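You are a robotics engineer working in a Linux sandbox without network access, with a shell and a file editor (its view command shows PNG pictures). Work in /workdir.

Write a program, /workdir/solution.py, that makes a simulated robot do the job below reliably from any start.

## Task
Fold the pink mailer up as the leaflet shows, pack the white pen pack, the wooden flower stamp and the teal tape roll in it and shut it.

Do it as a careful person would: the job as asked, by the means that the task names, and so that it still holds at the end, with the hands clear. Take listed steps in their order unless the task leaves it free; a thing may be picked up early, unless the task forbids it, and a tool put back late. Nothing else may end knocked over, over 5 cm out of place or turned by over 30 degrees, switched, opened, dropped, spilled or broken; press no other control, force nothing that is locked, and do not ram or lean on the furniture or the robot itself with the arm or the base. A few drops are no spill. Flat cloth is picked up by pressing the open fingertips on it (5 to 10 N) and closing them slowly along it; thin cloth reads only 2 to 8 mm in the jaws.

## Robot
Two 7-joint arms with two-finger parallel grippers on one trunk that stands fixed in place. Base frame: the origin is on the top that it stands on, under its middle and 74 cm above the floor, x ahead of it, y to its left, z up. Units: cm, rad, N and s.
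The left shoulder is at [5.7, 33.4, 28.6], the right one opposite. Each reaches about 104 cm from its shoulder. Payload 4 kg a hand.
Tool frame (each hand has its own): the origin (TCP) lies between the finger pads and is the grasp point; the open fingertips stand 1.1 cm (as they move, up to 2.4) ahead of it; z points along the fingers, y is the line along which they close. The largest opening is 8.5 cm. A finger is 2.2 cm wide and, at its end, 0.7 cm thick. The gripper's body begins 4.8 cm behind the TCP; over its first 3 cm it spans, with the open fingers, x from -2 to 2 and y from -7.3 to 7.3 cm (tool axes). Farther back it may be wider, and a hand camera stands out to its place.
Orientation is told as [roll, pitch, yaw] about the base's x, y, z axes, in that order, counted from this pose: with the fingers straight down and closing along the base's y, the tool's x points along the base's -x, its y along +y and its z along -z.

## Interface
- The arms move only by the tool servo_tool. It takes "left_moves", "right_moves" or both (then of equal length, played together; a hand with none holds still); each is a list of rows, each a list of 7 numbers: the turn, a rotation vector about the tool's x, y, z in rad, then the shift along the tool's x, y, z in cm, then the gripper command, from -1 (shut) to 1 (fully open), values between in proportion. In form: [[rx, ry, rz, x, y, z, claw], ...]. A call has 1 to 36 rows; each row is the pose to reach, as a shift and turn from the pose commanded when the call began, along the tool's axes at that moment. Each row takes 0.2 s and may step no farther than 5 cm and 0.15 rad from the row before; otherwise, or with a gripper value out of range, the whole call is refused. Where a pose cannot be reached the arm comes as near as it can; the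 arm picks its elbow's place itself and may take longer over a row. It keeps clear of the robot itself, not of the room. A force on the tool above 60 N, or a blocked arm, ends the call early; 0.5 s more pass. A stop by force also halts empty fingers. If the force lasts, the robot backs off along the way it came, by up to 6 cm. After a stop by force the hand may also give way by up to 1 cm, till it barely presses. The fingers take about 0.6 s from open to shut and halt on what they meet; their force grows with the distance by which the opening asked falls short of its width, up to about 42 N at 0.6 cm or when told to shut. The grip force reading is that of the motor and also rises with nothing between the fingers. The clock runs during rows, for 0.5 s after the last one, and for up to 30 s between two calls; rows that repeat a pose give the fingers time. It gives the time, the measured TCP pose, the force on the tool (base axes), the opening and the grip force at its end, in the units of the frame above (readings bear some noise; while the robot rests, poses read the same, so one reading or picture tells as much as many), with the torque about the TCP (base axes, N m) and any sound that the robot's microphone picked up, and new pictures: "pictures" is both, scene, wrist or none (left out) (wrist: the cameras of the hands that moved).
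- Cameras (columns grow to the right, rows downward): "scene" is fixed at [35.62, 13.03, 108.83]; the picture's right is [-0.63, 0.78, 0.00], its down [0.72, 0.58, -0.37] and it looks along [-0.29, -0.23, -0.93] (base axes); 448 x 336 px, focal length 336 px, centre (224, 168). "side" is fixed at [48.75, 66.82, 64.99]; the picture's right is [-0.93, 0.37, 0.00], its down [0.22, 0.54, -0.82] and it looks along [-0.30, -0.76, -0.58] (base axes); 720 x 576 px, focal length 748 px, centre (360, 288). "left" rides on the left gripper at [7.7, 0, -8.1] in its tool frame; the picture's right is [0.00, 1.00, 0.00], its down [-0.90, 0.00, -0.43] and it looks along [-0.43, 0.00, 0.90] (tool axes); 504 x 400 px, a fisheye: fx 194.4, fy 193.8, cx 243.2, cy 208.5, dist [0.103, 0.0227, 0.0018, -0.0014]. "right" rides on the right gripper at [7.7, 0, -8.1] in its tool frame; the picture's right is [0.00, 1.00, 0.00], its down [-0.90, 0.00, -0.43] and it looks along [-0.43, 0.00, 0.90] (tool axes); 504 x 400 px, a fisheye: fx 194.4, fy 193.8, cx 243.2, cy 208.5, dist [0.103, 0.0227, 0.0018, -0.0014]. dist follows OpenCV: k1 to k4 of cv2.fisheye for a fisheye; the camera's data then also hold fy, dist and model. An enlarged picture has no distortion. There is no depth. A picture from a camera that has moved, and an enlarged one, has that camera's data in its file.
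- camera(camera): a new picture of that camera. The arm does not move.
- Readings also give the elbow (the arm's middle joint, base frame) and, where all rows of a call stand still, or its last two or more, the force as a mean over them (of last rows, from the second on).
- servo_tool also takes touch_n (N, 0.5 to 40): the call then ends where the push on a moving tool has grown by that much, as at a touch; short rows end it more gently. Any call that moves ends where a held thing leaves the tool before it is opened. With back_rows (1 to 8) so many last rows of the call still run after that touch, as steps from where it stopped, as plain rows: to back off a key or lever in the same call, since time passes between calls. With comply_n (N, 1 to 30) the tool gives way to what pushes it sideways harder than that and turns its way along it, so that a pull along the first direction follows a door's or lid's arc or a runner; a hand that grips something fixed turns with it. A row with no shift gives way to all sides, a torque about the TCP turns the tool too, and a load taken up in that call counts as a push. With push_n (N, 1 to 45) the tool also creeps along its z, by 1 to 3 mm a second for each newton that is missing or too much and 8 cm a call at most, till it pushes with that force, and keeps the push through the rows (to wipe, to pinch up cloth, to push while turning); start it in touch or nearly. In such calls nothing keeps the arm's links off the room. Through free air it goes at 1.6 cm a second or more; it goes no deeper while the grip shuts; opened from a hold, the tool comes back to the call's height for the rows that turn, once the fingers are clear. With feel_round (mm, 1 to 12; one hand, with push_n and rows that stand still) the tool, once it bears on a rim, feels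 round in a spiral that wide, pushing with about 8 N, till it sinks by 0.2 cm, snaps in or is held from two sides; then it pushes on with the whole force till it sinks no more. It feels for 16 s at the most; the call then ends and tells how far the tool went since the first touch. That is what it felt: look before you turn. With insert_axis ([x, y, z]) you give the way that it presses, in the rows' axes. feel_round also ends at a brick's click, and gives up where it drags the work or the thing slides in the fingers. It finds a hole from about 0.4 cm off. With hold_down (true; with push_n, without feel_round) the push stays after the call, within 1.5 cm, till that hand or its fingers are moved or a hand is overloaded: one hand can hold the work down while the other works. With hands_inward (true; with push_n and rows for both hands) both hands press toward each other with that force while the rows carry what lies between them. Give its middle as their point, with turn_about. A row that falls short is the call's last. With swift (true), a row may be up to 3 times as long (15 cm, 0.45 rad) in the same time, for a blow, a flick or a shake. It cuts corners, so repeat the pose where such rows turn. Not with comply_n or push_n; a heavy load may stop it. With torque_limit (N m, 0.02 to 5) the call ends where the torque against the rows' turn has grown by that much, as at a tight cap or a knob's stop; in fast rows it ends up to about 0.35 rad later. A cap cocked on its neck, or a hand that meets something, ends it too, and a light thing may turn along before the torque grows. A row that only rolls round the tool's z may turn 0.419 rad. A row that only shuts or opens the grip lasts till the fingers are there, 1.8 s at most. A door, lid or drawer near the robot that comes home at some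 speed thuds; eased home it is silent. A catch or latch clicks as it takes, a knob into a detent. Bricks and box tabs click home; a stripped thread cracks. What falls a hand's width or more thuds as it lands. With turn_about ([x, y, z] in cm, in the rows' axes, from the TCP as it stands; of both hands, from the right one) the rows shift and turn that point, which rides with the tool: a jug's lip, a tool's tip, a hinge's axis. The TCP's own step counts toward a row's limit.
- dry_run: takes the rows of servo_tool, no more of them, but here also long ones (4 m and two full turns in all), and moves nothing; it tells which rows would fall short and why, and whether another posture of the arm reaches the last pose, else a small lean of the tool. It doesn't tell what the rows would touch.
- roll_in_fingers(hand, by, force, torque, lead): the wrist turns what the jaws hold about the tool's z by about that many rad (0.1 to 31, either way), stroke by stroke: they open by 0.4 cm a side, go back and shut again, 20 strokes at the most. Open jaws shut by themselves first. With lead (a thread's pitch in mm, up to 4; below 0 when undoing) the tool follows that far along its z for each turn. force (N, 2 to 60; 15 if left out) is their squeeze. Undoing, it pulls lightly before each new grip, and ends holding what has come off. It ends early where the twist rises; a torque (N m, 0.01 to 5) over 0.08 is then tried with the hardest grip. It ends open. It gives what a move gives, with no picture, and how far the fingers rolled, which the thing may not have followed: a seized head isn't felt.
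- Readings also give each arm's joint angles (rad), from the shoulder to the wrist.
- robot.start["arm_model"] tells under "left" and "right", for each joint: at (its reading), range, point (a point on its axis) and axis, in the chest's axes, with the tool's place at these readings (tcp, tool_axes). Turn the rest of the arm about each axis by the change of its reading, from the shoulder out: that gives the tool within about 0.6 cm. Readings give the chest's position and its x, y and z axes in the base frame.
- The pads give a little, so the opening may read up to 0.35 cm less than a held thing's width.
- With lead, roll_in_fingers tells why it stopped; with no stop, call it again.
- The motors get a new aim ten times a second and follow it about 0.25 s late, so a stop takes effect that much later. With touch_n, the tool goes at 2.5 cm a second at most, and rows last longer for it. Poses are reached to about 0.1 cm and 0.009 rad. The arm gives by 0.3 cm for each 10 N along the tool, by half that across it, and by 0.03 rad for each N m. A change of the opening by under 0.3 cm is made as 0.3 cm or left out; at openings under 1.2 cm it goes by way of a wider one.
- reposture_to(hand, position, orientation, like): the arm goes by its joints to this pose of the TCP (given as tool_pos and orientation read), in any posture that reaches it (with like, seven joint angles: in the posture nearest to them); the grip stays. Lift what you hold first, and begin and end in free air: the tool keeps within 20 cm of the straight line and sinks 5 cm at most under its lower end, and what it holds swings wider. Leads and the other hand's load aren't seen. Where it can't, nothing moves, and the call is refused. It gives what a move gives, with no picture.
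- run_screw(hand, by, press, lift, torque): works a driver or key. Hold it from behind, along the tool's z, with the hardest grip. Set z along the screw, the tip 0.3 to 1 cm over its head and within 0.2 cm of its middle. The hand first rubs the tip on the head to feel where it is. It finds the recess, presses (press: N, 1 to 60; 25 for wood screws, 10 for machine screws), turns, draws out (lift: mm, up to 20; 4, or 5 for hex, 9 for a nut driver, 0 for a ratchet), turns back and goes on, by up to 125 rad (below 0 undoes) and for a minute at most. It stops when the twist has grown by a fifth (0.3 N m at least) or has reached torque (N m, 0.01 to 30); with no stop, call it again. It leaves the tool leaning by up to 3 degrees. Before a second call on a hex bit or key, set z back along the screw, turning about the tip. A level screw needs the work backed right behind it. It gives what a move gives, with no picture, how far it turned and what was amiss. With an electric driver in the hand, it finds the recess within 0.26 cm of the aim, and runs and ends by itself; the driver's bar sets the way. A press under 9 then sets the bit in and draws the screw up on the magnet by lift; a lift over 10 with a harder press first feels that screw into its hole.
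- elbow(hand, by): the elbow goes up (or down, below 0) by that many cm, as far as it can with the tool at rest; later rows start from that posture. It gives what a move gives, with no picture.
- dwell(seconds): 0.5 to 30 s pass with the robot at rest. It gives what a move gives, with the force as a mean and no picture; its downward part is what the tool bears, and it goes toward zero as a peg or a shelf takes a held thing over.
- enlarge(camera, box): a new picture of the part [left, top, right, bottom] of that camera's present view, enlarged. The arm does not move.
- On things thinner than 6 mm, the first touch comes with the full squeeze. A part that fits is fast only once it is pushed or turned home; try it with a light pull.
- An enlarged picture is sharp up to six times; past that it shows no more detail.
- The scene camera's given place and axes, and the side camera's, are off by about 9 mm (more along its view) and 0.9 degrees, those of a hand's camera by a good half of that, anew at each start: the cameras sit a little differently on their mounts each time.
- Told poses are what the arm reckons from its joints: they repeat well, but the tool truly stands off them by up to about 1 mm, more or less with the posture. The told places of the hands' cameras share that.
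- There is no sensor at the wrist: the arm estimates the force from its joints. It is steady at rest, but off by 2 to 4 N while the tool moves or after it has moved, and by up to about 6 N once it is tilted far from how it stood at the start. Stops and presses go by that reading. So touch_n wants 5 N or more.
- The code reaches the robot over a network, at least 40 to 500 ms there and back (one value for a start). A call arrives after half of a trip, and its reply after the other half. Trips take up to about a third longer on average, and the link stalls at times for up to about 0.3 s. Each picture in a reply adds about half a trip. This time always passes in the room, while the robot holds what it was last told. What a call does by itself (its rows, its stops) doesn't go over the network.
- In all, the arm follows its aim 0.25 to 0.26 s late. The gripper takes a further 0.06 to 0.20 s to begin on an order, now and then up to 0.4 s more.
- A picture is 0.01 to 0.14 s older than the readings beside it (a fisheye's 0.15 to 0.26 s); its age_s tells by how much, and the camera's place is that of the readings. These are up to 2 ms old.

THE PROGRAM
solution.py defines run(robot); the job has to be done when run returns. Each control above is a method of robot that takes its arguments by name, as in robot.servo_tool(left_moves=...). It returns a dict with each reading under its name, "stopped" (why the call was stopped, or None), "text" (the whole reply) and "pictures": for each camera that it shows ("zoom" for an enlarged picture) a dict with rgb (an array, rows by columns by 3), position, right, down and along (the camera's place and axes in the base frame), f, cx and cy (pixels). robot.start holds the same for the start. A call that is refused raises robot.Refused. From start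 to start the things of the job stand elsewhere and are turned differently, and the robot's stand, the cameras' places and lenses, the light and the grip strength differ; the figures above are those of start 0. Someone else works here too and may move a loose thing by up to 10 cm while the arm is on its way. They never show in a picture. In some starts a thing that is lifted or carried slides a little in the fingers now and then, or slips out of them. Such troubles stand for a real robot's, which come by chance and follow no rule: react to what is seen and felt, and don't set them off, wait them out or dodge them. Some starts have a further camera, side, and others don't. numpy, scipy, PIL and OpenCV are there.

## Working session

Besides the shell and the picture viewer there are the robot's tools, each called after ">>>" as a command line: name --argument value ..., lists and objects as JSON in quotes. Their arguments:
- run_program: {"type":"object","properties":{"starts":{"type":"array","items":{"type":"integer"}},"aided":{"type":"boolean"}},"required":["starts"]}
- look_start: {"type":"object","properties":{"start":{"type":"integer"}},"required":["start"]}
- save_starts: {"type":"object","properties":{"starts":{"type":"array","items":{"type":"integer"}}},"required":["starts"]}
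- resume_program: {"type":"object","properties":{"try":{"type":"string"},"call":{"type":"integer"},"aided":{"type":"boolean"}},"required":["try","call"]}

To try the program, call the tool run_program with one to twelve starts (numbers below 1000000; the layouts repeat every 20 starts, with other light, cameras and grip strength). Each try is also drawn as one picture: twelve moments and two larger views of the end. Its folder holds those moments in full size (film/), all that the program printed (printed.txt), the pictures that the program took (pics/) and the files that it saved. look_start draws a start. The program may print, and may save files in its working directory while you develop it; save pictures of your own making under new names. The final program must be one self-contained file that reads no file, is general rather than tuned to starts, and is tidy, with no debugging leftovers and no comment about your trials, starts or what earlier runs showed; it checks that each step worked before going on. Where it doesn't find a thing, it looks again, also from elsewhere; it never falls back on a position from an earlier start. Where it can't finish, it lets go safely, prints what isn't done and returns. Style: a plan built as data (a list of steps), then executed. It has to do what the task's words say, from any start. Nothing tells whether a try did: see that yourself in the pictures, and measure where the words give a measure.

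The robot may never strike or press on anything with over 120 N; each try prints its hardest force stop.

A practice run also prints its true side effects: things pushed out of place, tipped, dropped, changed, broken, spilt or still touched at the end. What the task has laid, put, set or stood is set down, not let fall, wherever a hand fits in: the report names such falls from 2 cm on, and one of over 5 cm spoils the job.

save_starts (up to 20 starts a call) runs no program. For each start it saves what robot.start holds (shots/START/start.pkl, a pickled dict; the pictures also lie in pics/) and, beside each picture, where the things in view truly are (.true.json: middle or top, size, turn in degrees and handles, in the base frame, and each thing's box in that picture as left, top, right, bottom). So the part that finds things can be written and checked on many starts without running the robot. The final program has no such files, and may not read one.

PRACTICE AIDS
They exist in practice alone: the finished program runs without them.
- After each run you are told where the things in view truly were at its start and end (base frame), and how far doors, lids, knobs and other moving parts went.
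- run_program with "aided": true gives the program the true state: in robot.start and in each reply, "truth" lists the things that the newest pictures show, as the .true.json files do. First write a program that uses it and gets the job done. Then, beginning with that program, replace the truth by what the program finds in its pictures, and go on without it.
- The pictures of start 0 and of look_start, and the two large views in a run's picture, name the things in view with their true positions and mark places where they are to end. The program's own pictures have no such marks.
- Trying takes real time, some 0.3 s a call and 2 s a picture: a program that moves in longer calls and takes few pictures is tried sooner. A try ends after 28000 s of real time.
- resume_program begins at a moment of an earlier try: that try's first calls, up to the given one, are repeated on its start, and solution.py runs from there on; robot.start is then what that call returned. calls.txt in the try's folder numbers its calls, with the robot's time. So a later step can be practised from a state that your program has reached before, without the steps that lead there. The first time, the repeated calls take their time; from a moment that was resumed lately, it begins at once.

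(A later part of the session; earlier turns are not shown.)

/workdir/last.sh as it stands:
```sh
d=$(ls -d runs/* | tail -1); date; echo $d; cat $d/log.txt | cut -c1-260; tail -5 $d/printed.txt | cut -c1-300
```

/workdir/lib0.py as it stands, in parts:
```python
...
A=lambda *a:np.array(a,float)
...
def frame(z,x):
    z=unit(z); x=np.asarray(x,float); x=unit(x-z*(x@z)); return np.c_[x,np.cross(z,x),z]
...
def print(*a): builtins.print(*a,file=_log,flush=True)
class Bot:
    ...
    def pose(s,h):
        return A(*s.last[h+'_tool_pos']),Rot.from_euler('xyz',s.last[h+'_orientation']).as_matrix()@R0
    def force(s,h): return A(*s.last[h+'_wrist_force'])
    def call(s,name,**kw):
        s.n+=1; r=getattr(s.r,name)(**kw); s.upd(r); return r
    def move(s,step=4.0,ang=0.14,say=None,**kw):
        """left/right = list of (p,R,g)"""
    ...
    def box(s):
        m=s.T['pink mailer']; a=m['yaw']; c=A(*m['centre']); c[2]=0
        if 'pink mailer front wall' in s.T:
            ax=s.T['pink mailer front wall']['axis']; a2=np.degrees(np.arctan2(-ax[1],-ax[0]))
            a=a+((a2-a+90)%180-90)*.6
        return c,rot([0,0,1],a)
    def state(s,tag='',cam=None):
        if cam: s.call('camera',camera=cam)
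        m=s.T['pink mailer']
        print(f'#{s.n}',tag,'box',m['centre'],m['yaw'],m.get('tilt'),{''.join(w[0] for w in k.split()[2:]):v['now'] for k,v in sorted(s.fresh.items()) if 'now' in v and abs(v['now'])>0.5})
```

```bash
cd /workdir; sh last.sh
```

```text
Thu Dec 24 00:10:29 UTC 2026
runs/006_start2
#1  box [22.9, -7.7, 0.2] 24.0 0 {}
#4 t=20.6 None right pos [ 31.33 -19.33   2.37] err [-0.08  0.01  0.47] 0.008 F [0.  0.3 0.6] w 0.0 stopped in row 6 (right hand): the force on the tool changed by as much as was asked; the commanded pose now l
   at [  2.93 -12.94  -0.02] F [0.12 0.27 0.6 ] FL [ 1.36  4.98 10.1 ] 0.0
#5 t=23.3 None right pos [ 31.13 -18.82   2.38] err [ 0.21 -0.58 -0.02] 0.006 F [ 0.3 -0.8 -1.2] w 0.0 stopped in row 10 (right hand): the force on the tool changed by as much as was asked; the commanded pose now 
   at [  2.96 -12.4   -0.01] F [-0.05 -0.85 -1.2 ] FL [ 1.46  4.72 10.2 ] 0.0
   at [  3.   -12.39  -0.03] F [-0.66 -4.41  0.3 ] FL [ 1.78  5.67 12.4 ] 0.0
   at [  2.98 -12.4    0.04] F [-0.16 -4.75 -0.5 ] FL [ 1.43  5.39 12.1 ] 0.5
   at [  2.99 -12.39   0.17] F [ 0.03 -5.06 -0.4 ] FL [ 1.52  5.35 12.1 ] 1.6
   at [  2.98 -12.38   0.38] F [-1.26 -3.05 -0.3 ] FL [ 1.44  5.16 12.1 ] 3.3
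   at [  2.98 -12.33   0.81] F [-1.02 -4.47 -1.8 ] FL [ 1.65  5.4  12.  ] 6.7
   at [  2.98 -12.26   1.59] F [ 0.09 -4.2  -2.4 ] FL [ 1.52  5.35 12.2 ] 11.6
#12 away box [22.9, -7.7, 0.2] 24.0 0 {}
#15 t=38.4 None right pos [ 24.08 -17.19   4.06] err [ 0.28 -0.14  2.06] 0.006 F [ 0.2 -0.4  0.2] w 8.52 
   >> right hand out of reach, approached as far as the arm can: row 1 (row 1: joint 4, 7 at its end (1 is at the shoulder); short by 2.2 cm and 0.0 rad)
#16 t=42.4 None right pos [ 24.12 -16.96   2.54] err [0.32 0.09 1.44] 0.01 F [-1.2 -0.6  0.7] w 8.52 
   >> right hand out of reach, approached as far as the arm can: row 17 (row 17: joint 4, 7 at its end (1 is at the shoulder); short by 0.3 cm and 0.0 rad)
   at [ -2.67 -13.04   0.93] F [-1.34 -0.06  0.7 ] FL [ 0.59  4.01 11.6 ] 0.1
   at [ -2.85 -11.75   0.97] F [0.43 0.47 0.7 ] FL [ 0.59  4.01 11.4 ] 0.1
   at [ -2.89 -11.52   0.95] F [-0.68  0.2   0.9 ] FL [ 0.5   4.05 11.4 ] 0.1
   at [ -2.86 -11.52   1.08] F [-0.69  0.42  0.9 ] FL [ 0.47  3.73 11.5 ] 0.1
   at [ -2.91 -11.53   1.23] F [-0.66  0.73  0.3 ] FL [ 0.46  3.96 11.4 ] 0.1
   at [ -2.92 -11.51   1.43] F [-1.45  0.43 -0.3 ] FL [ 0.47  3.73 11.5 ] 0.1
   at [ -2.92 -11.45   1.93] F [-0.9   0.19 -0.4 ] FL [ 0.34  3.68 12.  ] 0.1
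   at [ -2.96 -11.41   2.55] F [-0.84 -0.17  0.1 ] FL [ 0.56  3.69 11.6 ] 0.1
#24 away box [22.9, -7.7, 0.2] 24.0 0 {}
#25 later box [22.9, -7.7, 0.2] 24.0 0 {}
104.30965638160706
```

```bash
cd /workdir; cat > e1.py <<'E'
def run(robot):
    t0=time.time()
    b=Bot(robot); b.state('',cam='side')
    c,M=b.box(); W=lambda *p:c+M@A(*p); D=lambda *p:M@A(*p); L=lambda p:M.T@(p-c)
    tip=lambda p,R:(p-2.4*R[:,2],R,-1)
    Rl=frame(D(-.3,-.45,-1),A(-1,0,0))
    b.move(left=[(b.cmd['left'][0]+A(0,0,2),),tip(W(5,4.4,2),Rl),tip(W(5,4.4,1.0),Rl)])
    b.move(left=[(None,)]*5,push_n=12,hold_down=True,say='hold')
    c,M=b.box()
    Rr,off,g,u,dep=frame(D(0,0,-1),D(0,-1,0)),A(-1.1,0,2.4),-1,3,.2
    edge=lambda p,R=Rr:(p-R@off,R,g)
    def where():
        p,R=b.pose('right'); print(b.n,b.last['time_s'],'   at',L(p+R@off),'F',M.T@b.force('right'),'FL',M.T@b.force('left'),b.T['pink mailer front wall']['now'],b.T['pink mailer']['tilt']); return L(p+R@off)
    b.move(right=[edge(W(u,-13.2,2.5)),edge(W(u,-13.2,0.5)),edge(W(u,-13.2,0.0))])
    b.move(right=edge(W(u,-11.8,0)),step=.1,touch_n=5)
    e=where(); z=0
    r=-e[1]-5.15-dep
    arc=lambda a,r,dz=0:edge(W(u,-5.15-r*np.cos(np.radians(a)),z+dz+r*np.sin(np.radians(a))),Rr)
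    b.move(right=[arc(a,r) for a in (0,0,1,2,4,6,8,11,14,18,22,26,30,35,40,45)]); where()
    # push horizontally, tip 2.5 cm under the top edge
    def up(a):
        if a<=90: return arc(a,7.2,-min(2.0,7.2*np.sin(np.radians(a))-.3))
        s,cs=np.sin(np.radians(a)),np.cos(np.radians(a))
        return edge(W(u,-5.15-5.2*cs-.15*s,.15+5.2*s-.15*cs))
    b.move(right=[arc(50,7.2,-.3),arc(55,7.2,-1),up(60)]); where()
    lo=60
    for top,back in ((60,30),(90,40),(120,60),(150,70),(172,70)):
        b.move(right=[up(a) for a in list(range(lo,top,10))+[top]]); where()
        b.move(right=[up(a) for a in list(range(top,back,-10))+[back]]); where()
        b.call('dwell',seconds=1.5); where(); lo=back
    b.call('dwell',seconds=5); where()
    b.state('later',cam='side')
    print(time.time()-t0)
E
cat lib0.py e1.py > solution.py
```

```text
(no output)
```

>>> resume_program --try "003_start2" --call 8 --aided true

```text
start 2: the program ran to its end; ended at 68 s after 24 calls; force stops 0; side effects: mailer is still touched; picture: runs/007_start2/film.png
truly, at the start (base frame, cm): pink mailer middle [22.9, -7.5, 0.2], turned 24.0 degrees; white pen pack middle [39.6, 27.8, 1.8], turned 35.0 degrees; pink mailer inside top [22.7, -7.1, 0.3], turned 24.0 degrees; wooden flower stamp middle [45.2, 16.2, 1.8], turned 125.0 degrees; teal tape roll middle [52.5, 11.8, 1.7], turned 35.0 degrees; pink mailer right inner wall middle [41.9, 1.0, 0.2], turned to 0.0 degrees (shut 90.0, open 0.0); pink mailer right wall top middle [38.4, -0.6, 0.2], turned to 0.0 degrees (shut 90.0, open 0.0); pink mailer right front ear middle [36.7, -10.8, 0.2], turned to -0.0 degrees (shut 90.0, open 0.0); pink mailer right outer wall middle [34.7, -2.2, 0.2], turned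 to -0.0 degrees (shut 90.0, open 0.0); order board middle [44.1, 21.2, 0.5], turned 35.0 degrees; pink mailer right back ear middle [29.6, 5.0, 0.2], turned to 0.0 degrees (shut 90.0, open 0.0); pink mailer front wall middle [26.5, -15.5, 0.2], turned to -0.0 degrees (shut 90.0, open 0.0); pink mailer back wall middle [19.3, 0.5, 0.2], turned to -0.0 degrees (shut 90.0, open 0.0); pink mailer right lid wing middle [25.7, 12.8, 0.2], turned to 0.0 degrees (shut 90.0, open 0.0); yellow t-shirt middle [26.4, 45.7, 2.2], its own corners (two of the hem, then the upper outer ends) [[31.6, 43.8, 0.3], [25.7, 45.6, 0.2], [28.5, 52.4, 0.1], [21.4, 34.5, 0.1]], the middle of its top edge [20.7, 46.5, 0.2], 22% lying open; pink mailer left front ear middle [16.1, -20.0, 0.2], turned to -0.0 degrees (shut 90.0, open 0.0)
truly, at the end (base frame, cm): pink mailer middle [22.7, -7.7, 0.2], turned 23.0 degrees; white pen pack middle [39.6, 27.8, 1.8], turned 35.0 degrees; pink mailer inside top [22.6, -7.3, 0.3], turned 23.0 degrees; wooden flower stamp middle [45.2, 16.2, 1.8], turned 125.0 degrees; teal tape roll middle [52.5, 11.8, 1.7], turned 35.0 degrees; pink mailer back wall middle [19.2, 0.4, 0.2], turned to 0.0 degrees (shut 90.0, open 0.0); pink mailer front wall middle [26.2, -15.6, 0.9], turned to 12.2 degrees (shut 90.0, open 0.0); pink mailer right back ear middle [29.6, 4.8, 0.2], turned to 0.1 degrees (shut 90.0, open 0.0); pink mailer right outer wall middle [34.7, -2.5, 0.2], turned to 0.3 degrees (shut 90.0, open 0.0); pink mailer right front ear middle [36.5, -11.1, 0.9], turned to 0.0 degrees (shut 90.0, open 0.0); pink mailer right wall top middle [38.3, -0.9, 0.2], turned to -0.0 degrees (shut 90.0, open 0.0); pink mailer right lid wing middle [25.8, 12.6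, 0.2], turned to 0.0 degrees (shut 90.0, open 0.0); pink mailer lid middle [15.8, 8.3, 0.2], turned to -0.0 degrees (shut 90.0, open 0.0); pink mailer left front ear middle [15.8, -20.0, 0.9], turned to 0.0 degrees (shut 90.0, open 0.0); pink mailer right inner wall middle [41.9, 0.6, 0.2], turned to -0.0 degrees (shut 90.0, open 0.0); pink mailer left back ear middle [8.9, -4.2, 0.2], turned to 0.0 degrees (shut 90.0, open 0.0)
truly, parts that move: pink mailer right inner wall turns from 90 (shut) to 0 (open) degrees: 0 at the start, 0 to 0 on the way, -0 at the end; pink mailer right wall top turns from 90 (shut) to 0 (open) degrees: 0 at the start, 0 to 0 on the way, -0 at the end; pink mailer right front ear turns from 90 (shut) to 0 (open) degrees: -0 at the start, -0 to -0 on the way, 0 at the end; pink mailer right outer wall turns from 90 (shut) to 0 (open) degrees: -0 at the start, -0 to 0.8 on the way, 0.3 at the end; pink mailer right back ear turns from 90 (shut) to 0 (open) degrees: 0 at the start, 0 to 0.1 on the way, 0.1 at the end; pink mailer front wall turns from 90 (shut) to 0 (open) degrees: -0 at the start, -0 to 38.7 on the way, 12.2 at the end; pink mailer back wall turns from 90 (shut) to 0 (open) degrees: -0 at the start, -0 to 1 on the way, 0 at the end; pink mailer right lid wing turns from 90 (shut) to 0 (open) degrees: 0 at the start, 0 to 0 on the way, 0 at the end
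```

```bash
cd /workdir; sh last.sh
```

```text
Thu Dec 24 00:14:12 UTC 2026
runs/007_start2
#1  box [22.9, -7.7, 0.2] 24.0 0 {}
#3 t=19.7 hold left pos [25.78 -0.66  2.58] err [-0.07 -0.15 -0.53] 0.006 F [0.6 5.6 8.6] w 0.0 
#5 t=24.5 None right pos [ 31.11 -18.93   2.41] err [ 0.19 -0.59  0.01] 0.007 F [-0.6 -0.5 -0.7] w 0.0 stopped in row 12 (right hand): the force on the tool changed by as much as was asked; the commanded pose now 
5 24.5    at [  2.93 -12.4    0.02] F [-0.75 -0.21 -0.7 ] FL [ 1.91  4.51 10.2 ] -0.0 0
6 28.4    at [  2.96 -10.42   4.95] F [-1.69 -5.49  2.  ] FL [2.24 6.23 9.5 ] 38.7 1
7 29.8    at [ 3.03 -8.73  4.21] F [ 0.21  0.23 -0.5 ] FL [ 2.75  4.91 11.9 ] 15.8 0
8 30.6    at [ 3.05 -8.74  4.22] F [ 0.31  0.19 -0.5 ] FL [ 2.5   4.36 11.2 ] 15.8 0
9 32.2    at [  2.99 -11.4    1.59] F [-0.57  0.69  0.7 ] FL [ 2.33  4.22 11.2 ] 10.3 0
10 34.4    at [  3.04 -11.38   1.61] F [-0.16  0.62  0.6 ] FL [ 2.38  4.08 11.1 ] 10.5 0
11 36.4    at [ 3.07 -5.11  5.14] F [ 0.6   0.61 -0.1 ] FL [ 2.26  3.81 11.1 ] 12.2 0
12 38.2    at [  2.97 -10.63   2.66] F [ 0.45  0.02 -0.4 ] FL [ 1.94  3.84 10.8 ] 12.2 0
13 40.4    at [  3.   -10.62   2.69] F [ 0.36  0.06 -0.5 ] FL [ 2.23  3.5  10.8 ] 12.2 0
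14 42.8    at [ 3.01 -2.61  4.68] F [ 0.26 -0.88 -1.2 ] FL [ 1.87  3.44 10.6 ] 12.2 0
15 44.9    at [ 2.97 -8.7   4.22] F [0.09 0.94 0.  ] FL [ 1.88  3.21 10.7 ] 12.2 0
16 47.0    at [ 2.98 -8.68  4.23] F [0.09 1.17 0.  ] FL [ 1.94  2.86 10.6 ] 12.2 0
17 49.6    at [ 3.05 -0.69  2.84] F [-1.21 -0.99  0.2 ] FL [ 1.68  3.74 11.4 ] 12.2 0
18 52.1    at [ 3.04 -7.64  4.81] F [-0.25  0.66  0.2 ] FL [ 1.7   3.29 11.3 ] 12.2 0
19 54.2    at [ 3.01 -7.6   4.79] F [-0.17  0.84  0.4 ] FL [ 1.55  3.47 11.3 ] 12.2 0
20 57.3    at [3.02 0.02 0.98] F [0.5  0.87 1.2 ] FL [ 1.53  2.93 11.3 ] 12.2 0
21 60.3    at [ 3.04 -7.54  4.76] F [-0.91  1.39 -0.7 ] FL [ 1.34  3.23 11.1 ] 12.2 0
22 62.5    at [ 3.05 -7.54  4.76] F [-0.87  1.49 -0.8 ] FL [ 1.05  2.82 11.  ] 12.2 0
23 68.1    at [ 3.06 -7.53  4.76] F [-0.91  1.39 -0.7 ] FL [ 1.19  2.65 10.9 ] 12.2 0
#24 later box [22.7, -7.7, 0.2] 23.0 0 {'fw': 12.2}
124.14189720153809
```

```bash
cd /workdir; cat > e1.py <<'E'
def run(robot):
    t0=time.time()
    b=Bot(robot); b.state('',cam='side')
    c,M=b.box(); W=lambda *p:c+M@A(*p); D=lambda *p:M@A(*p); L=lambda p:M.T@(p-c)
    Rr,off,g,u,dep=frame(D(0,.6,-1),D(0,-1,0)),A(-1.1,0,2.4),-1,3,.2
    edge=lambda p,R=Rr:(p-R@off,R,g)
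    def where():
        p,R=b.pose('right'); print(b.n,b.last['time_s'],'   at',L(p+R@off),'F',M.T@b.force('right'),'FL',M.T@b.force('left'),b.T['pink mailer front wall']['now'],b.T['pink mailer']['tilt']); return L(p+R@off)
    b.move(right=[edge(W(u,-13.2,4.5)),edge(W(u,-13.0,1.25))]); where()
    def up(a,r=5.5):
        s,cs=np.sin(np.radians(a)),np.cos(np.radians(a))
        return edge(W(u,-5.15-r*cs-.15*s,.15+r*s-.15*cs))
    b.move(right=[up(10,7.2),up(14,6.8),up(20,6.5),up(30,6.2),up(40,6),up(50)]); where()
    lo=50
    for top,back in ((60,25),(90,40),(120,60),(150,70),(172,70)):
        b.move(right=[up(a) for a in list(range(lo,top,10))+[top]]); where()
        b.move(right=[up(a) for a in list(range(top,back,-15))+[back]]); where()
        b.call('dwell',seconds=1); where(); lo=back
    b.call('dwell',seconds=4); where()
    b.state('later',cam='side')
    print(time.time()-t0)
E
cat lib0.py e1.py > solution.py
```

```text
(no output)
```

>>> resume_program --try "007_start2" --call 15 --aided true

```text
start 2: the program ran to its end; ended at 66 s after 20 calls; force stops 1, the hardest at 69 N; side effects: mailer is still touched; mailer front is still touched; picture: runs/008_start2/film.png
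truly, at the start (base frame, cm): pink mailer middle [22.9, -7.5, 0.2], turned 24.0 degrees; white pen pack middle [39.6, 27.8, 1.8], turned 35.0 degrees; pink mailer inside top [22.7, -7.1, 0.3], turned 24.0 degrees; wooden flower stamp middle [45.2, 16.2, 1.8], turned 125.0 degrees; teal tape roll middle [52.5, 11.8, 1.7], turned 35.0 degrees; pink mailer right inner wall middle [41.9, 1.0, 0.2], turned to 0.0 degrees (shut 90.0, open 0.0); pink mailer right wall top middle [38.4, -0.6, 0.2], turned to 0.0 degrees (shut 90.0, open 0.0); pink mailer right front ear middle [36.7, -10.8, 0.2], turned to -0.0 degrees (shut 90.0, open 0.0); pink mailer right outer wall middle [34.7, -2.2, 0.2], turned to -0.0 degrees (shut 90.0, open 0.0); order board middle [44.1, 21.2, 0.5], turned 35.0 degrees; pink mailer right back ear middle [29.6, 5.0, 0.2], turned to 0.0 degrees (shut 90.0, open 0.0); pink mailer front wall middle [26.5, -15.5, 0.2], turned to -0.0 degrees (shut 90.0, open 0.0); pink mailer back wall middle [19.3, 0.5, 0.2], turned to -0.0 degrees (shut 90.0, open 0.0); pink mailer right lid wing middle [25.7, 12.8, 0.2], turned to 0.0 degrees (shut 90.0, open 0.0); yellow t-shirt middle [26.4, 45.7, 2.2], its own corners (two of the hem, then the upper outer ends) [[31.6, 43.8, 0.3], [25.7, 45.6, 0.2], [28.5, 52.4, 0.1], [21.4, 34.5, 0.1]], the middle of its top edge [20.7, 46.5, 0.2], 22% lying open; pink mailer left front ear middle [16.1, -20.0, 0.2], turned to -0.0 degrees (shut 90.0, open 0.0)
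truly, at the end (base frame, cm): pink mailer middle [22.7, -7.6, 0.2], turned 23.0 degrees; white pen pack middle [39.6, 27.8, 1.8], turned 35.0 degrees; pink mailer inside top [22.6, -7.2, 0.3], turned 23.0 degrees; wooden flower stamp middle [45.2, 16.2, 1.8], turned 125.0 degrees; teal tape roll middle [52.5, 11.8, 1.7], turned 35.0 degrees; pink mailer front wall middle [23.4, -9.3, 1.5], turned to 157.3 degrees (shut 90.0, open 0.0); pink mailer right front ear middle [32.9, -6.2, 3.4], turned to -66.3 degrees (shut 90.0, open 0.0); pink mailer back wall middle [19.2, 0.5, 0.2], turned to 0.0 degrees (shut 90.0, open 0.0); pink mailer right back ear middle [29.6, 4.8, 0.2], turned to 0.1 degrees (shut 90.0, open 0.0); pink mailer right outer wall middle [34.6, -2.4, 0.2], turned to 0.3 degrees (shut 90.0, open 0.0); pink mailer right wall top middle [38.3, -0.8, 0.2], turned to -0.0 degrees (shut 90.0, open 0.0); pink mailer left front ear middle [14.7, -14.0, 3.4], turned to -66.3 degrees (shut 90.0, open 0.0); pink mailer right lid wing middle [25.8, 12.6, 0.2], turned to 0.0 degrees (shut 90.0, open 0.0); pink mailer lid middle [15.8, 8.4, 0.2], turned to -0.0 degrees (shut 90.0, open 0.0); pink mailer right inner wall middle [41.9, 0.7, 0.2], turned to -0.0 degrees (shut 90.0, open 0.0); pink mailer left outer wall middle [10.8, -12.8, 0.2], turned to 0.0 degrees (shut 90.0, open 0.0)
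truly, parts that move: pink mailer right inner wall turns from 90 (shut) to 0 (open) degrees: 0 at the start, 0 to 0 on the way, -0 at the end; pink mailer right wall top turns from 90 (shut) to 0 (open) degrees: 0 at the start, 0 to 0 on the way, -0 at the end; pink mailer right front ear turns from 90 (shut) to 0 (open) degrees: -0 at the start, -75.1 to -0 on the way, -66.3 at the end; pink mailer right outer wall turns from 90 (shut) to 0 (open) degrees: -0 at the start, -0 to 0.8 on the way, 0.3 at the end; pink mailer right back ear turns from 90 (shut) to 0 (open) degrees: 0 at the start, 0 to 0.1 on the way, 0.1 at the end; pink mailer front wall turns from 90 (shut) to 0 (open) degrees: -0 at the start, -0 to 161.2 on the way, 157.3 at the end; pink mailer back wall turns from 90 (shut) to 0 (open) degrees: -0 at the start, -0 to 5.2 on the way, 0 at the end; pink mailer right lid wing turns from 90 (shut) to 0 (open) degrees: 0 at the start, 0 to 0 on the way, 0 at the end
```

```bash
cd /workdir; sh last.sh
```

```text
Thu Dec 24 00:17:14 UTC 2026
runs/008_start2
#1  box [22.7, -7.6, 0.2] 24.0 0 {'fw': 15.8}
2 31.9    at [  2.95 -13.04   1.29] F [-0.4  -0.15  2.  ] FL [ 1.5   3.93 11.1 ] 15.8 0
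3 33.7    at [ 3.07 -9.    4.33] F [-0.14 -2.56  0.  ] FL [ 1.53  4.24 12.2 ] 44.1 4
4 34.8    at [ 3.05 -8.16  4.8 ] F [-0.26 -3.82  1.3 ] FL [ 1.81  4.12 12.3 ] 49.4 5
5 36.2    at [  3.03 -10.24   2.31] F [-1.11  0.71  1.4 ] FL [ 1.74  3.71 10.1 ] 31.4 1
6 37.8    at [  3.04 -10.26   2.3 ] F [-0.05  0.13  1.3 ] FL [ 1.86  3.99 11.3 ] 31.3 1
7 40.1    at [ 3.03 -5.51  5.7 ] F [ 0.43 -3.25  1.  ] FL [ 1.6   3.89 11.1 ] 82.8 4
8 41.7    at [ 3.01 -9.57  3.56] F [-0.47 -1.32  1.5 ] FL [ 1.63  4.2  10.6 ] 44.1 0
9 43.4    at [ 2.99 -9.53  3.59] F [-0.25 -1.31  1.5 ] FL [ 1.69  3.85 10.7 ] 44.5 0
10 45.8    at [ 3.06 -2.65  5.04] F [ 0.76 -1.75  3.4 ] FL [ 1.74  3.71 10.3 ] 118.1 0
11 47.4    at [ 2.92 -8.05  4.8 ] F [0.21 0.23 1.7 ] FL [ 1.48  3.61 10.4 ] 59.6 0
12 49.1    at [ 2.96 -8.05  4.84] F [-0.17 -0.14  1.7 ] FL [ 1.77  4.03 10.9 ] 59.9 0
#13 t=51.7 None right pos [26.69 -9.12  4.91] err [ 0.18 -0.31  0.39] 0.005 F [ 2.7 -8.9 16.1] w 0.0 
13 51.7    at [ 3.05 -0.81  3.42] F [-1.1  -9.23 16.1 ] FL [ 1.74  3.71 10.5 ] 143.6 0
14 53.8    at [ 3.04 -7.25  5.3 ] F [-0.56  0.46  1.7 ] FL [ 1.65  3.75 10.8 ] 72.8 0
15 55.4    at [ 3.03 -7.21  5.3 ] F [-0.51  0.33  1.8 ] FL [ 1.52  3.7  10.9 ] 72.7 0
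#16 t=58.4 None right pos [26.41 -8.53  3.87] err [ 0.2  -0.39  1.31] 0.009 F [  2.5 -11.   38.7] w 0.0 
16 58.4    at [ 3.05 -0.17  2.37] F [ -2.13 -11.08  38.7 ] FL [ 1.65  3.75 12.1 ] 161.2 0
#17 t=59.4 None right pos [26.45 -8.62  4.12] err [-2.76  6.34 -2.64] 0.014 F [-0.5 -4.3 11. ] w 0.0 stopped in row 2 (right hand): the force on the tool passed its limit at 69 N (the readings are from after the
   >> stops so far: 1, the hardest at 69 N
17 59.4    at [ 3.05 -0.28  2.61] F [-2.19 -3.74 11.  ] FL [1.27 0.65 2.2 ] 156.9 0
18 61.1    at [ 3.05 -0.27  2.58] F [-1.93 -3.41 11.  ] FL [1.36 0.61 2.6 ] 157.3 0
19 65.7    at [ 3.06 -0.26  2.58] F [-1.81 -3.14 10.9 ] FL [1.44 0.79 2.3 ] 157.3 0
#20 later box [22.7, -7.6, 0.2] 23.0 0 {'fw': 157.3, 'lfe': -66.3, 'rfe': -66.3}
83.203697681427
```

```bash
cd /workdir; cat > e1.py <<'E'
def run(robot):
    t0=time.time()
    b=Bot(robot); b.state('',cam='side')
    c,M=b.box(); W=lambda *p:c+M@A(*p); D=lambda *p:M@A(*p); L=lambda p:M.T@(p-c)
    Rr,off,g,u,dep=frame(D(0,.6,-1),D(0,-1,0)),A(-1.1,0,2.4),-1,3,.2
    edge=lambda p,R=Rr:(p-R@off,R,g)
    def where():
        p,R=b.pose('right'); print(b.n,b.last['time_s'],'   at',L(p+R@off),'F',M.T@b.force('right'),'FL',M.T@b.force('left'),b.T['pink mailer front wall']['now'],b.T['pink mailer right front ear']['now'],b.T['pink mailer']['tilt']); return L(p+R@off)
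    def up(a,r=5.5):
        s,cs=np.sin(np.radians(a)),np.cos(np.radians(a))
        return edge(W(u,-5.15-r*cs-.15*s,.15+r*s-.15*cs))
    where()
    for k in (2,4,8):
        b.call('dwell',seconds=k); where()
    for a in (110,100,90,80,70,60,50,35):
        b.move(right=[up(a,6.2)]); where()
    b.call('dwell',seconds=4); where()
    b.state('later',cam='side')
    print(time.time()-t0)
E
cat lib0.py e1.py > solution.py
```

```text
(no output)
```

>>> resume_program --try "008_start2" --call 25 --aided true

```text
start 2: the program ran to its end; ended at 74 s after 14 calls; force stops 0; side effects: mailer is still touched; picture: runs/009_start2/film.png
truly, at the start (base frame, cm): pink mailer middle [22.9, -7.5, 0.2], turned 24.0 degrees; white pen pack middle [39.6, 27.8, 1.8], turned 35.0 degrees; pink mailer inside top [22.7, -7.1, 0.3], turned 24.0 degrees; wooden flower stamp middle [45.2, 16.2, 1.8], turned 125.0 degrees; teal tape roll middle [52.5, 11.8, 1.7], turned 35.0 degrees; pink mailer right inner wall middle [41.9, 1.0, 0.2], turned to 0.0 degrees (shut 90.0, open 0.0); pink mailer right wall top middle [38.4, -0.6, 0.2], turned to 0.0 degrees (shut 90.0, open 0.0); pink mailer right front ear middle [36.7, -10.8, 0.2], turned to -0.0 degrees (shut 90.0, open 0.0); pink mailer right outer wall middle [34.7, -2.2, 0.2], turned to -0.0 degrees (shut 90.0, open 0.0); order board middle [44.1, 21.2, 0.5], turned 35.0 degrees; pink mailer right back ear middle [29.6, 5.0, 0.2], turned to 0.0 degrees (shut 90.0, open 0.0); pink mailer front wall middle [26.5, -15.5, 0.2], turned to -0.0 degrees (shut 90.0, open 0.0); pink mailer back wall middle [19.3, 0.5, 0.2], turned to -0.0 degrees (shut 90.0, open 0.0); pink mailer right lid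 wing middle [25.7, 12.8, 0.2], turned to 0.0 degrees (shut 90.0, open 0.0); yellow t-shirt middle [26.4, 45.7, 2.2], its own corners (two of the hem, then the upper outer ends) [[31.6, 43.8, 0.3], [25.7, 45.6, 0.2], [28.5, 52.4, 0.1], [21.4, 34.5, 0.1]], the middle of its top edge [20.7, 46.5, 0.2], 22% lying open; pink mailer left front ear middle [16.1, -20.0, 0.2], turned to -0.0 degrees (shut 90.0, open 0.0)
truly, at the end (base frame, cm): pink mailer middle [22.7, -7.6, 0.2], turned 23.0 degrees; white pen pack middle [39.6, 27.8, 1.8], turned 35.0 degrees; pink mailer inside top [22.6, -7.3, 0.3], turned 23.0 degrees; wooden flower stamp middle [45.2, 16.2, 1.8], turned 125.0 degrees; teal tape roll middle [52.5, 11.8, 1.7], turned 35.0 degrees; pink mailer front wall middle [25.3, -13.5, 3.5], turned to 69.5 degrees (shut 90.0, open 0.0); pink mailer back wall middle [19.2, 0.5, 0.2], turned to 0.0 degrees (shut 90.0, open 0.0); pink mailer right back ear middle [29.6, 4.8, 0.2], turned to 0.1 degrees (shut 90.0, open 0.0); pink mailer right outer wall middle [34.6, -2.5, 0.2], turned to 0.5 degrees (shut 90.0, open 0.0); pink mailer right front ear middle [35.6, -9.0, 3.4], turned to 0.0 degrees (shut 90.0, open 0.0); pink mailer right wall top middle [38.3, -0.9, 0.2], turned to -0.0 degrees (shut 90.0, open 0.0); pink mailer right lid wing middle [25.8, 12.6, 0.2], turned to 0.0 degrees (shut 90.0, open 0.0); pink mailer lid middle [15.8, 8.4, 0.2], turned to -0.0 degrees (shut 90.0, open 0.0); pink mailer left front ear middle [14.9, -18.0, 3.4], turned to 0.0 degrees (shut 90.0, open 0.0); pink mailer right inner wall middle [41.9, 0.6, 0.3], turned to -0.0 degrees (shut 90.0, open 0.0); pink mailer left back ear middle [8.9, -4.2, 0.2], turned to 0.0 degrees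 (shut 90.0, open 0.0)
truly, parts that move: pink mailer right inner wall turns from 90 (shut) to 0 (open) degrees: 0 at the start, 0 to 0 on the way, -0 at the end; pink mailer right wall top turns from 90 (shut) to 0 (open) degrees: 0 at the start, 0 to 0 on the way, -0 at the end; pink mailer right front ear turns from 90 (shut) to 0 (open) degrees: -0 at the start, -0 to -0 on the way, 0 at the end; pink mailer right outer wall turns from 90 (shut) to 0 (open) degrees: -0 at the start, -0 to 0.7 on the way, 0.5 at the end; pink mailer right back ear turns from 90 (shut) to 0 (open) degrees: 0 at the start, 0 to 0.1 on the way, 0.1 at the end; pink mailer front wall turns from 90 (shut) to 0 (open) degrees: -0 at the start, -0 to 118.2 on the way, 69.5 at the end; pink mailer back wall turns from 90 (shut) to 0 (open) degrees: -0 at the start, -0 to 5.2 on the way, 0 at the end; pink mailer right lid wing turns from 90 (shut) to 0 (open) degrees: 0 at the start, 0 to 0 on the way, 0 at the end
```

```bash
cd /workdir; sh last.sh; cat > rect.py <<'E'
import json,numpy as np,cv2,sys
from PIL import Image
def load(f):
    c=json.load(open(f[:-4]+'.json')); c={k:(np.array(v) if isinstance(v,list) else v) for k,v in c.items()}; c['rgb']=np.array(Image.open(f).convert('RGB')); return c
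def project(c,P):
    d=P-c['position']; x,y,z=d@c['right'],d@c['down'],d@c['along']
    if c.get('model')=='fisheye':
        r=np.hypot(x,y)+1e-9; t=np.arctan2(r,z); k=c['dist']; td=t*(1+k[0]*t**2+k[1]*t**4+k[2]*t**6+k[3]*t**8)
        return np.stack([c['cx']+c['f']*td*x/r,c['cy']+c['fy']*td*y/r],-1)
    return np.stack([c['cx']+c['f']*x/z,c['cy']+c.get('fy',c['f'])*y/z],-1)
def rectify(c,cx,cy,yaw,u0,u1,v0,v1,s,z=.3):
    U,V=np.meshgrid(np.arange(u0,u1,1/s),np.arange(v1,v0,-1/s)); a=np.radians(yaw)
    P=np.stack([cx+U*np.cos(a)-V*np.sin(a),cy+U*np.sin(a)+V*np.cos(a),U*0+z],-1); q=project(c,P).astype(np.float32)
    return cv2.remap(c['rgb'],q[...,0]-.5,q[...,1]-.5,cv2.INTER_CUBIC)
if __name__=='__main__':
    c=load('runs/002_start7/pics/006_zoom.png')
    im=rectify(c,22.4,-19.7,72,-28,28,-16,33,25)
    Image.fromarray(im).save('v/r.png')
E
python3 rect.py
```

```text
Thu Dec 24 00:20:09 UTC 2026
runs/009_start2
#1  box [22.7, -7.6, 0.2] 23.0 0 {'fw': 118.1, 'row': 0.6}
1 45.8    at [ 3.07 -2.62  5.04] F [ 0.77 -1.75  3.4 ] FL [ 1.71  3.73 10.3 ] 118.1 0.0 0
2 48.6    at [ 3.02 -2.63  5.02] F [ 0.52 -1.31  3.7 ] FL [ 1.32  3.57 10.5 ] 118.1 0.0 0
3 53.3    at [ 3.02 -2.63  5.02] F [ 0.22 -1.51  3.7 ] FL [ 1.29  3.25 10.3 ] 118.1 0.0 0
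4 61.9    at [ 3.   -2.64  5.01] F [-0.45 -1.55  3.5 ] FL [ 1.62  3.77 10.9 ] 118.2 0.0 0
5 62.8    at [ 2.98 -3.11  5.97] F [ 0.1  -0.26  1.1 ] FL [ 1.45  3.62 11.1 ] 110.2 0.0 0
6 63.6    at [ 2.89 -4.13  6.27] F [-0.96 -0.46  1.7 ] FL [ 1.45  3.62 11.  ] 100.5 0.0 0
7 64.5    at [ 3.   -5.33  6.28] F [-0.67 -0.04  1.5 ] FL [ 1.44  3.84 10.9 ] 89.6 0.0 0
8 65.3    at [ 3.   -6.34  6.17] F [0.11 0.5  2.1 ] FL [ 1.32  3.57 10.8 ] 80.1 0.0 0
9 66.1    at [ 2.97 -7.29  5.84] F [-0.96  0.3   1.4 ] FL [ 1.45  3.62 10.7 ] 70.9 0.0 0
10 67.0    at [ 2.96 -8.35  5.39] F [0.54 0.75 1.2 ] FL [ 1.41  3.53 10.8 ] 69.5 0.0 0
11 67.8    at [ 2.98 -9.21  4.71] F [-0.33  0.25  1.4 ] FL [ 1.46  3.4  10.8 ] 69.5 0.0 0
12 68.7    at [  2.97 -10.27   3.49] F [0.38 1.14 1.8 ] FL [ 1.46  3.4  10.6 ] 69.5 0.0 0
13 73.3    at [  2.95 -10.26   3.5 ] F [0.33 1.27 1.7 ] FL [ 1.31  3.03 10.7 ] 69.5 0.0 0
#14 later box [22.7, -7.6, 0.2] 23.0 0 {'fw': 69.5}
55.744566202163696
```

View /workdir/v/r.png

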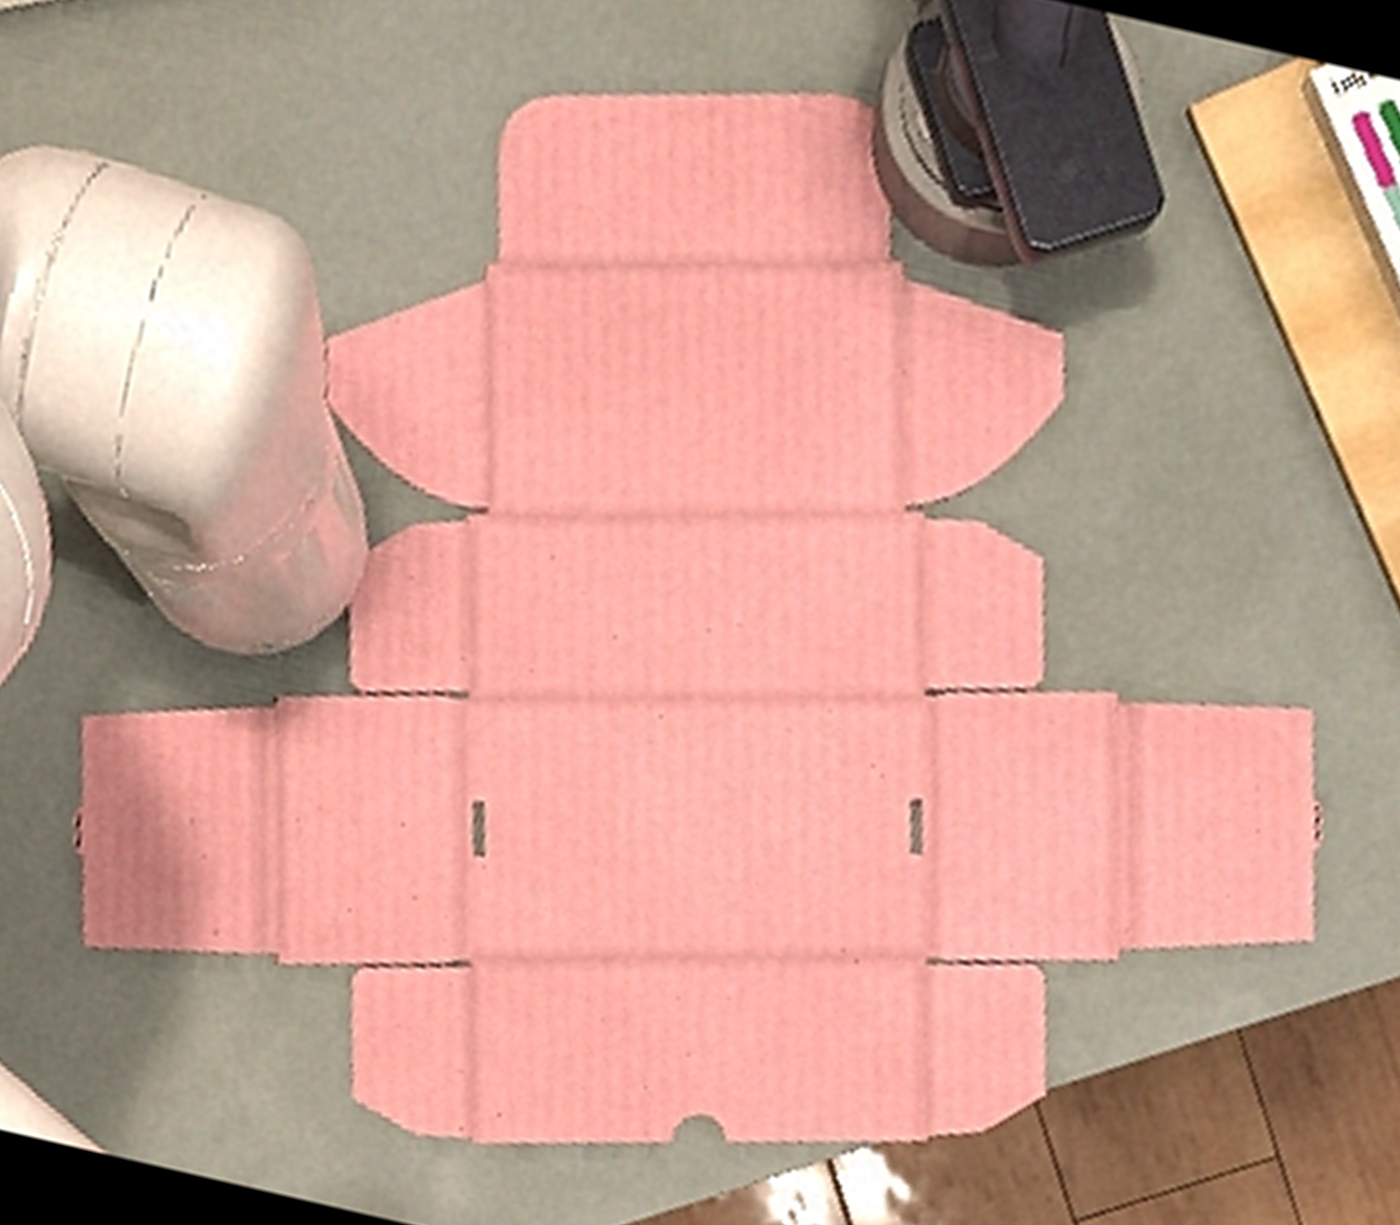

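>>> save_starts --starts '[22,42,62,82,102,122,21,23,24,25,26,27,28,29,30,31,32,33,34,35]'

```text
shots/22: start.pkl, pics/000_scene.true.json, pics/000_right.true.json, pics/000_left.true.json, pics/000_side.true.json
shots/42: start.pkl, pics/000_scene.true.json, pics/000_right.true.json, pics/000_left.true.json, pics/000_side.true.json
shots/62: start.pkl, pics/000_scene.true.json, pics/000_right.true.json, pics/000_left.true.json, pics/000_side.true.json
shots/82: start.pkl, pics/000_scene.true.json, pics/000_right.true.json, pics/000_left.true.json, pics/000_side.true.json
shots/102: start.pkl, pics/000_scene.true.json, pics/000_right.true.json, pics/000_left.true.json, pics/000_side.true.json
shots/122: start.pkl, pics/000_scene.true.json, pics/000_right.true.json, pics/000_left.true.json, pics/000_side.true.json
shots/21: start.pkl, pics/000_scene.true.json, pics/000_right.true.json, pics/000_left.true.json, pics/000_side.true.json
shots/23: start.pkl, pics/000_scene.true.json, pics/000_right.true.json, pics/000_left.true.json, pics/000_side.true.json
shots/24: start.pkl, pics/000_scene.true.json, pics/000_right.true.json, pics/000_left.true.json, pics/000_side.true.json
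shots/25: start.pkl, pics/000_scene.true.json, pics/000_right.true.json, pics/000_left.true.json, pics/000_side.true.json
shots/26: start.pkl, pics/000_scene.true.json, pics/000_right.true.json, pics/000_left.true.json, pics/000_side.true.json
shots/27: start.pkl, pics/000_scene.true.json, pics/000_right.true.json, pics/000_left.true.json, pics/000_side.true.json
shots/28: start.pkl, pics/000_scene.true.json, pics/000_right.true.json, pics/000_left.true.json, pics/000_side.true.json
shots/29: start.pkl, pics/000_scene.true.json, pics/000_right.true.json, pics/000_left.true.json, pics/000_side.true.json
shots/30: start.pkl, pics/000_scene.true.json, pics/000_right.true.json, pics/000_left.true.json, pics/000_side.true.json
shots/31: start.pkl, pics/000_scene.true.json, pics/000_right.true.json, pics/000_left.true.json, pics/000_side.true.json
shots/32: start.pkl, pics/000_scene.true.json, pics/000_right.true.json, pics/000_left.true.json, pics/000_side.true.json
shots/33: start.pkl, pics/000_scene.true.json, pics/000_right.true.json, pics/000_left.true.json, pics/000_side.true.json
shots/34: start.pkl, pics/000_scene.true.json, pics/000_right.true.json, pics/000_left.true.json, pics/000_side.true.json
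shots/35: start.pkl, pics/000_scene.true.json, pics/000_right.true.json, pics/000_left.true.json, pics/000_side.true.json
```

```bash
cd /workdir; python3 -c "
import pickle,json
for i in [2,22,42,62,82,102,122,1,21,3,23,4,24,25,26,27,28,29,30,31,32,33,34,35]:
    s=pickle.load(open(f'shots/{i}/start.pkl','rb')); t=json.load(open(f'shots/{i}/pics/000_scene.true.json'))['things']
    print(i,list(s['pictures']),s['pictures']['scene']['position'],s['pictures']['scene']['f'],s['left_tool_pos'],t[0]['centre'],t[0]['yaw'],t[0]['size'],t[1]['centre'])
"
```

```text
2 ['scene', 'right', 'left', 'side'] [  7.94  -1.89 117.74] 414.9 [47.95, 25.5, 33.22] [22.9, -7.5, 0.2] 24.0 [18.6, 10.3, 0.3] [39.6, 27.8, 1.8]
22 ['scene', 'right', 'left', 'side'] [ 42.3  -15.32 115.55] 342.9 [45.93, 29.05, 28.69] [22.9, -7.5, 0.2] 24.0 [18.6, 10.3, 0.3] [39.6, 27.8, 1.8]
42 ['scene', 'right', 'left', 'side'] [ 51.34 -10.61 112.78] 285.1 [48.48, 24.52, 26.52] [22.9, -7.5, 0.2] 24.0 [18.6, 10.3, 0.3] [39.6, 27.8, 1.8]
62 ['scene', 'right', 'left', 'side'] [  6.46  -0.44 117.76] 213.4 [46.62, 27.92, 33.41] [22.9, -7.5, 0.2] 24.0 [18.6, 10.3, 0.3] [39.6, 27.8, 1.8]
82 ['scene', 'right', 'left', 'side'] [ 32.15 -20.21 116.59] 367.6 [46.28, 28.42, 24.3] [22.9, -7.5, 0.2] 24.0 [18.6, 10.3, 0.3] [39.6, 27.8, 1.8]
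102 ['scene', 'right', 'left', 'side'] [  8.28   5.92 116.98] 295.3 [40.97, 20.88, 30.86] [22.9, -7.5, 0.2] 24.0 [18.6, 10.3, 0.3] [39.6, 27.8, 1.8]
122 ['scene', 'right', 'left', 'side'] [  8.68  -6.43 117.56] 320.3 [39.22, 23.83, 29.77] [22.9, -7.5, 0.2] 24.0 [18.6, 10.3, 0.3] [39.6, 27.8, 1.8]
1 ['scene', 'right', 'left', 'side'] [ 30.12 -13.62 113.77] 351.8 [36.48, 9.03, 33.42] [24.4, -22.8, 0.2] 100.0 [18.6, 10.3, 0.3] [8.0, 16.2, 1.8]
21 ['scene', 'right', 'left', 'side'] [ 35.94   4.93 110.5 ] 330.0 [44.03, 13.22, 33.34] [24.4, -22.8, 0.2] 100.0 [18.6, 10.3, 0.3] [8.0, 16.2, 1.8]
3 ['scene', 'right', 'left', 'side'] [ 28.75   5.72 113.1 ] 264.9 [46.57, 27.97, 27.26] [14.6, -15.4, 0.2] 54.0 [18.6, 10.3, 0.3] [1.2, 18.6, 1.8]
23 ['scene', 'right', 'left', 'side'] [ 23.55 -13.14 115.21] 349.0 [47.25, 26.86, 23.86] [14.6, -15.4, 0.2] 54.0 [18.6, 10.3, 0.3] [1.2, 18.6, 1.8]
4 ['scene', 'right', 'left', 'side'] [ 40.01  -3.34 106.11] 376.7 [45.15, 8.99, 26.3] [21.9, -23.5, 0.2] 102.0 [18.6, 10.3, 0.3] [7.0, 16.0, 1.8]
24 ['scene', 'right', 'left', 'side'] [ 42.61   1.52 104.63] 368.6 [45.22, 8.38, 32.18] [21.9, -23.5, 0.2] 102.0 [18.6, 10.3, 0.3] [7.0, 16.0, 1.8]
25 ['scene', 'right', 'left', 'side'] [ 32.64   2.33 110.69] 328.1 [45.01, 9.27, 26.86] [20.2, -19.2, 0.2] 70.0 [18.6, 10.3, 0.3] [8.3, 13.9, 1.8]
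26 ['scene', 'right', 'left', 'side'] [ 44.17   6.4  107.69] 274.1 [42.5, 17.51, 31.26] [24.2, -20.0, 0.2] 83.0 [18.6, 10.3, 0.3] [8.7, 17.9, 1.8]
27 ['scene', 'right', 'left', 'side'] [ 50.22  -8.39 110.73] 334.7 [43.3, 15.48, 25.25] [22.4, -19.7, 0.2] 72.0 [18.6, 10.3, 0.3] [9.0, 14.7, 1.8]
28 ['scene', 'right', 'left', 'side'] [ 25.83 -21.44 116.7 ] 351.6 [46.36, 28.39, 29.42] [13.0, -16.6, 0.2] 125.0 [18.6, 10.3, 0.3] [2.1, 18.0, 1.8]
29 ['scene', 'right', 'left', 'side'] [ 37.44  12.29 102.73] 360.8 [42.9, 16.59, 32.6] [21.4, -21.3, 0.2] 118.0 [18.6, 10.3, 0.3] [7.5, 17.0, 1.8]
30 ['scene', 'right', 'left', 'side'] [ 41.41 -17.21 107.  ] 352.8 [36.79, 8.01, 33.75] [24.8, -22.1, 0.2] 107.0 [18.6, 10.3, 0.3] [7.7, 16.7, 1.8]
31 ['scene', 'right', 'left', 'side'] [ 40.64  -1.51 108.13] 409.9 [44.31, 12.31, 29.2] [20.1, -20.8, 0.2] 69.0 [18.6, 10.3, 0.3] [8.3, 15.1, 1.8]
32 ['scene', 'right', 'left', 'side'] [ 10.48  21.86 118.8 ] 331.2 [45.19, 30.24, 33.52] [19.3, -5.6, 0.2] 23.0 [18.6, 10.3, 0.3] [58.1, 21.6, 1.8]
33 ['scene', 'right', 'left', 'side'] [ 54.23 -15.2  144.55] 461.6 [44.24, 12.34, 27.86] [20.3, -19.9, 0.2] 94.0 [18.6, 10.3, 0.3] [7.0, 14.7, 1.8]
34 ['scene', 'right', 'left', 'side'] [ 39.9    4.46 145.99] 461.6 [44.12, 12.77, 33.34] [25.5, -20.0, 0.2] 112.0 [18.6, 10.3, 0.3] [7.4, 19.3, 1.8]
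35 ['scene', 'right', 'left', 'side'] [ -7.77  10.73 114.2 ] 308.5 [52.2, 34.77, 29.85] [24.4, -12.3, 0.2] 27.0 [18.6, 10.3, 0.3] [39.1, 27.5, 1.8]
```

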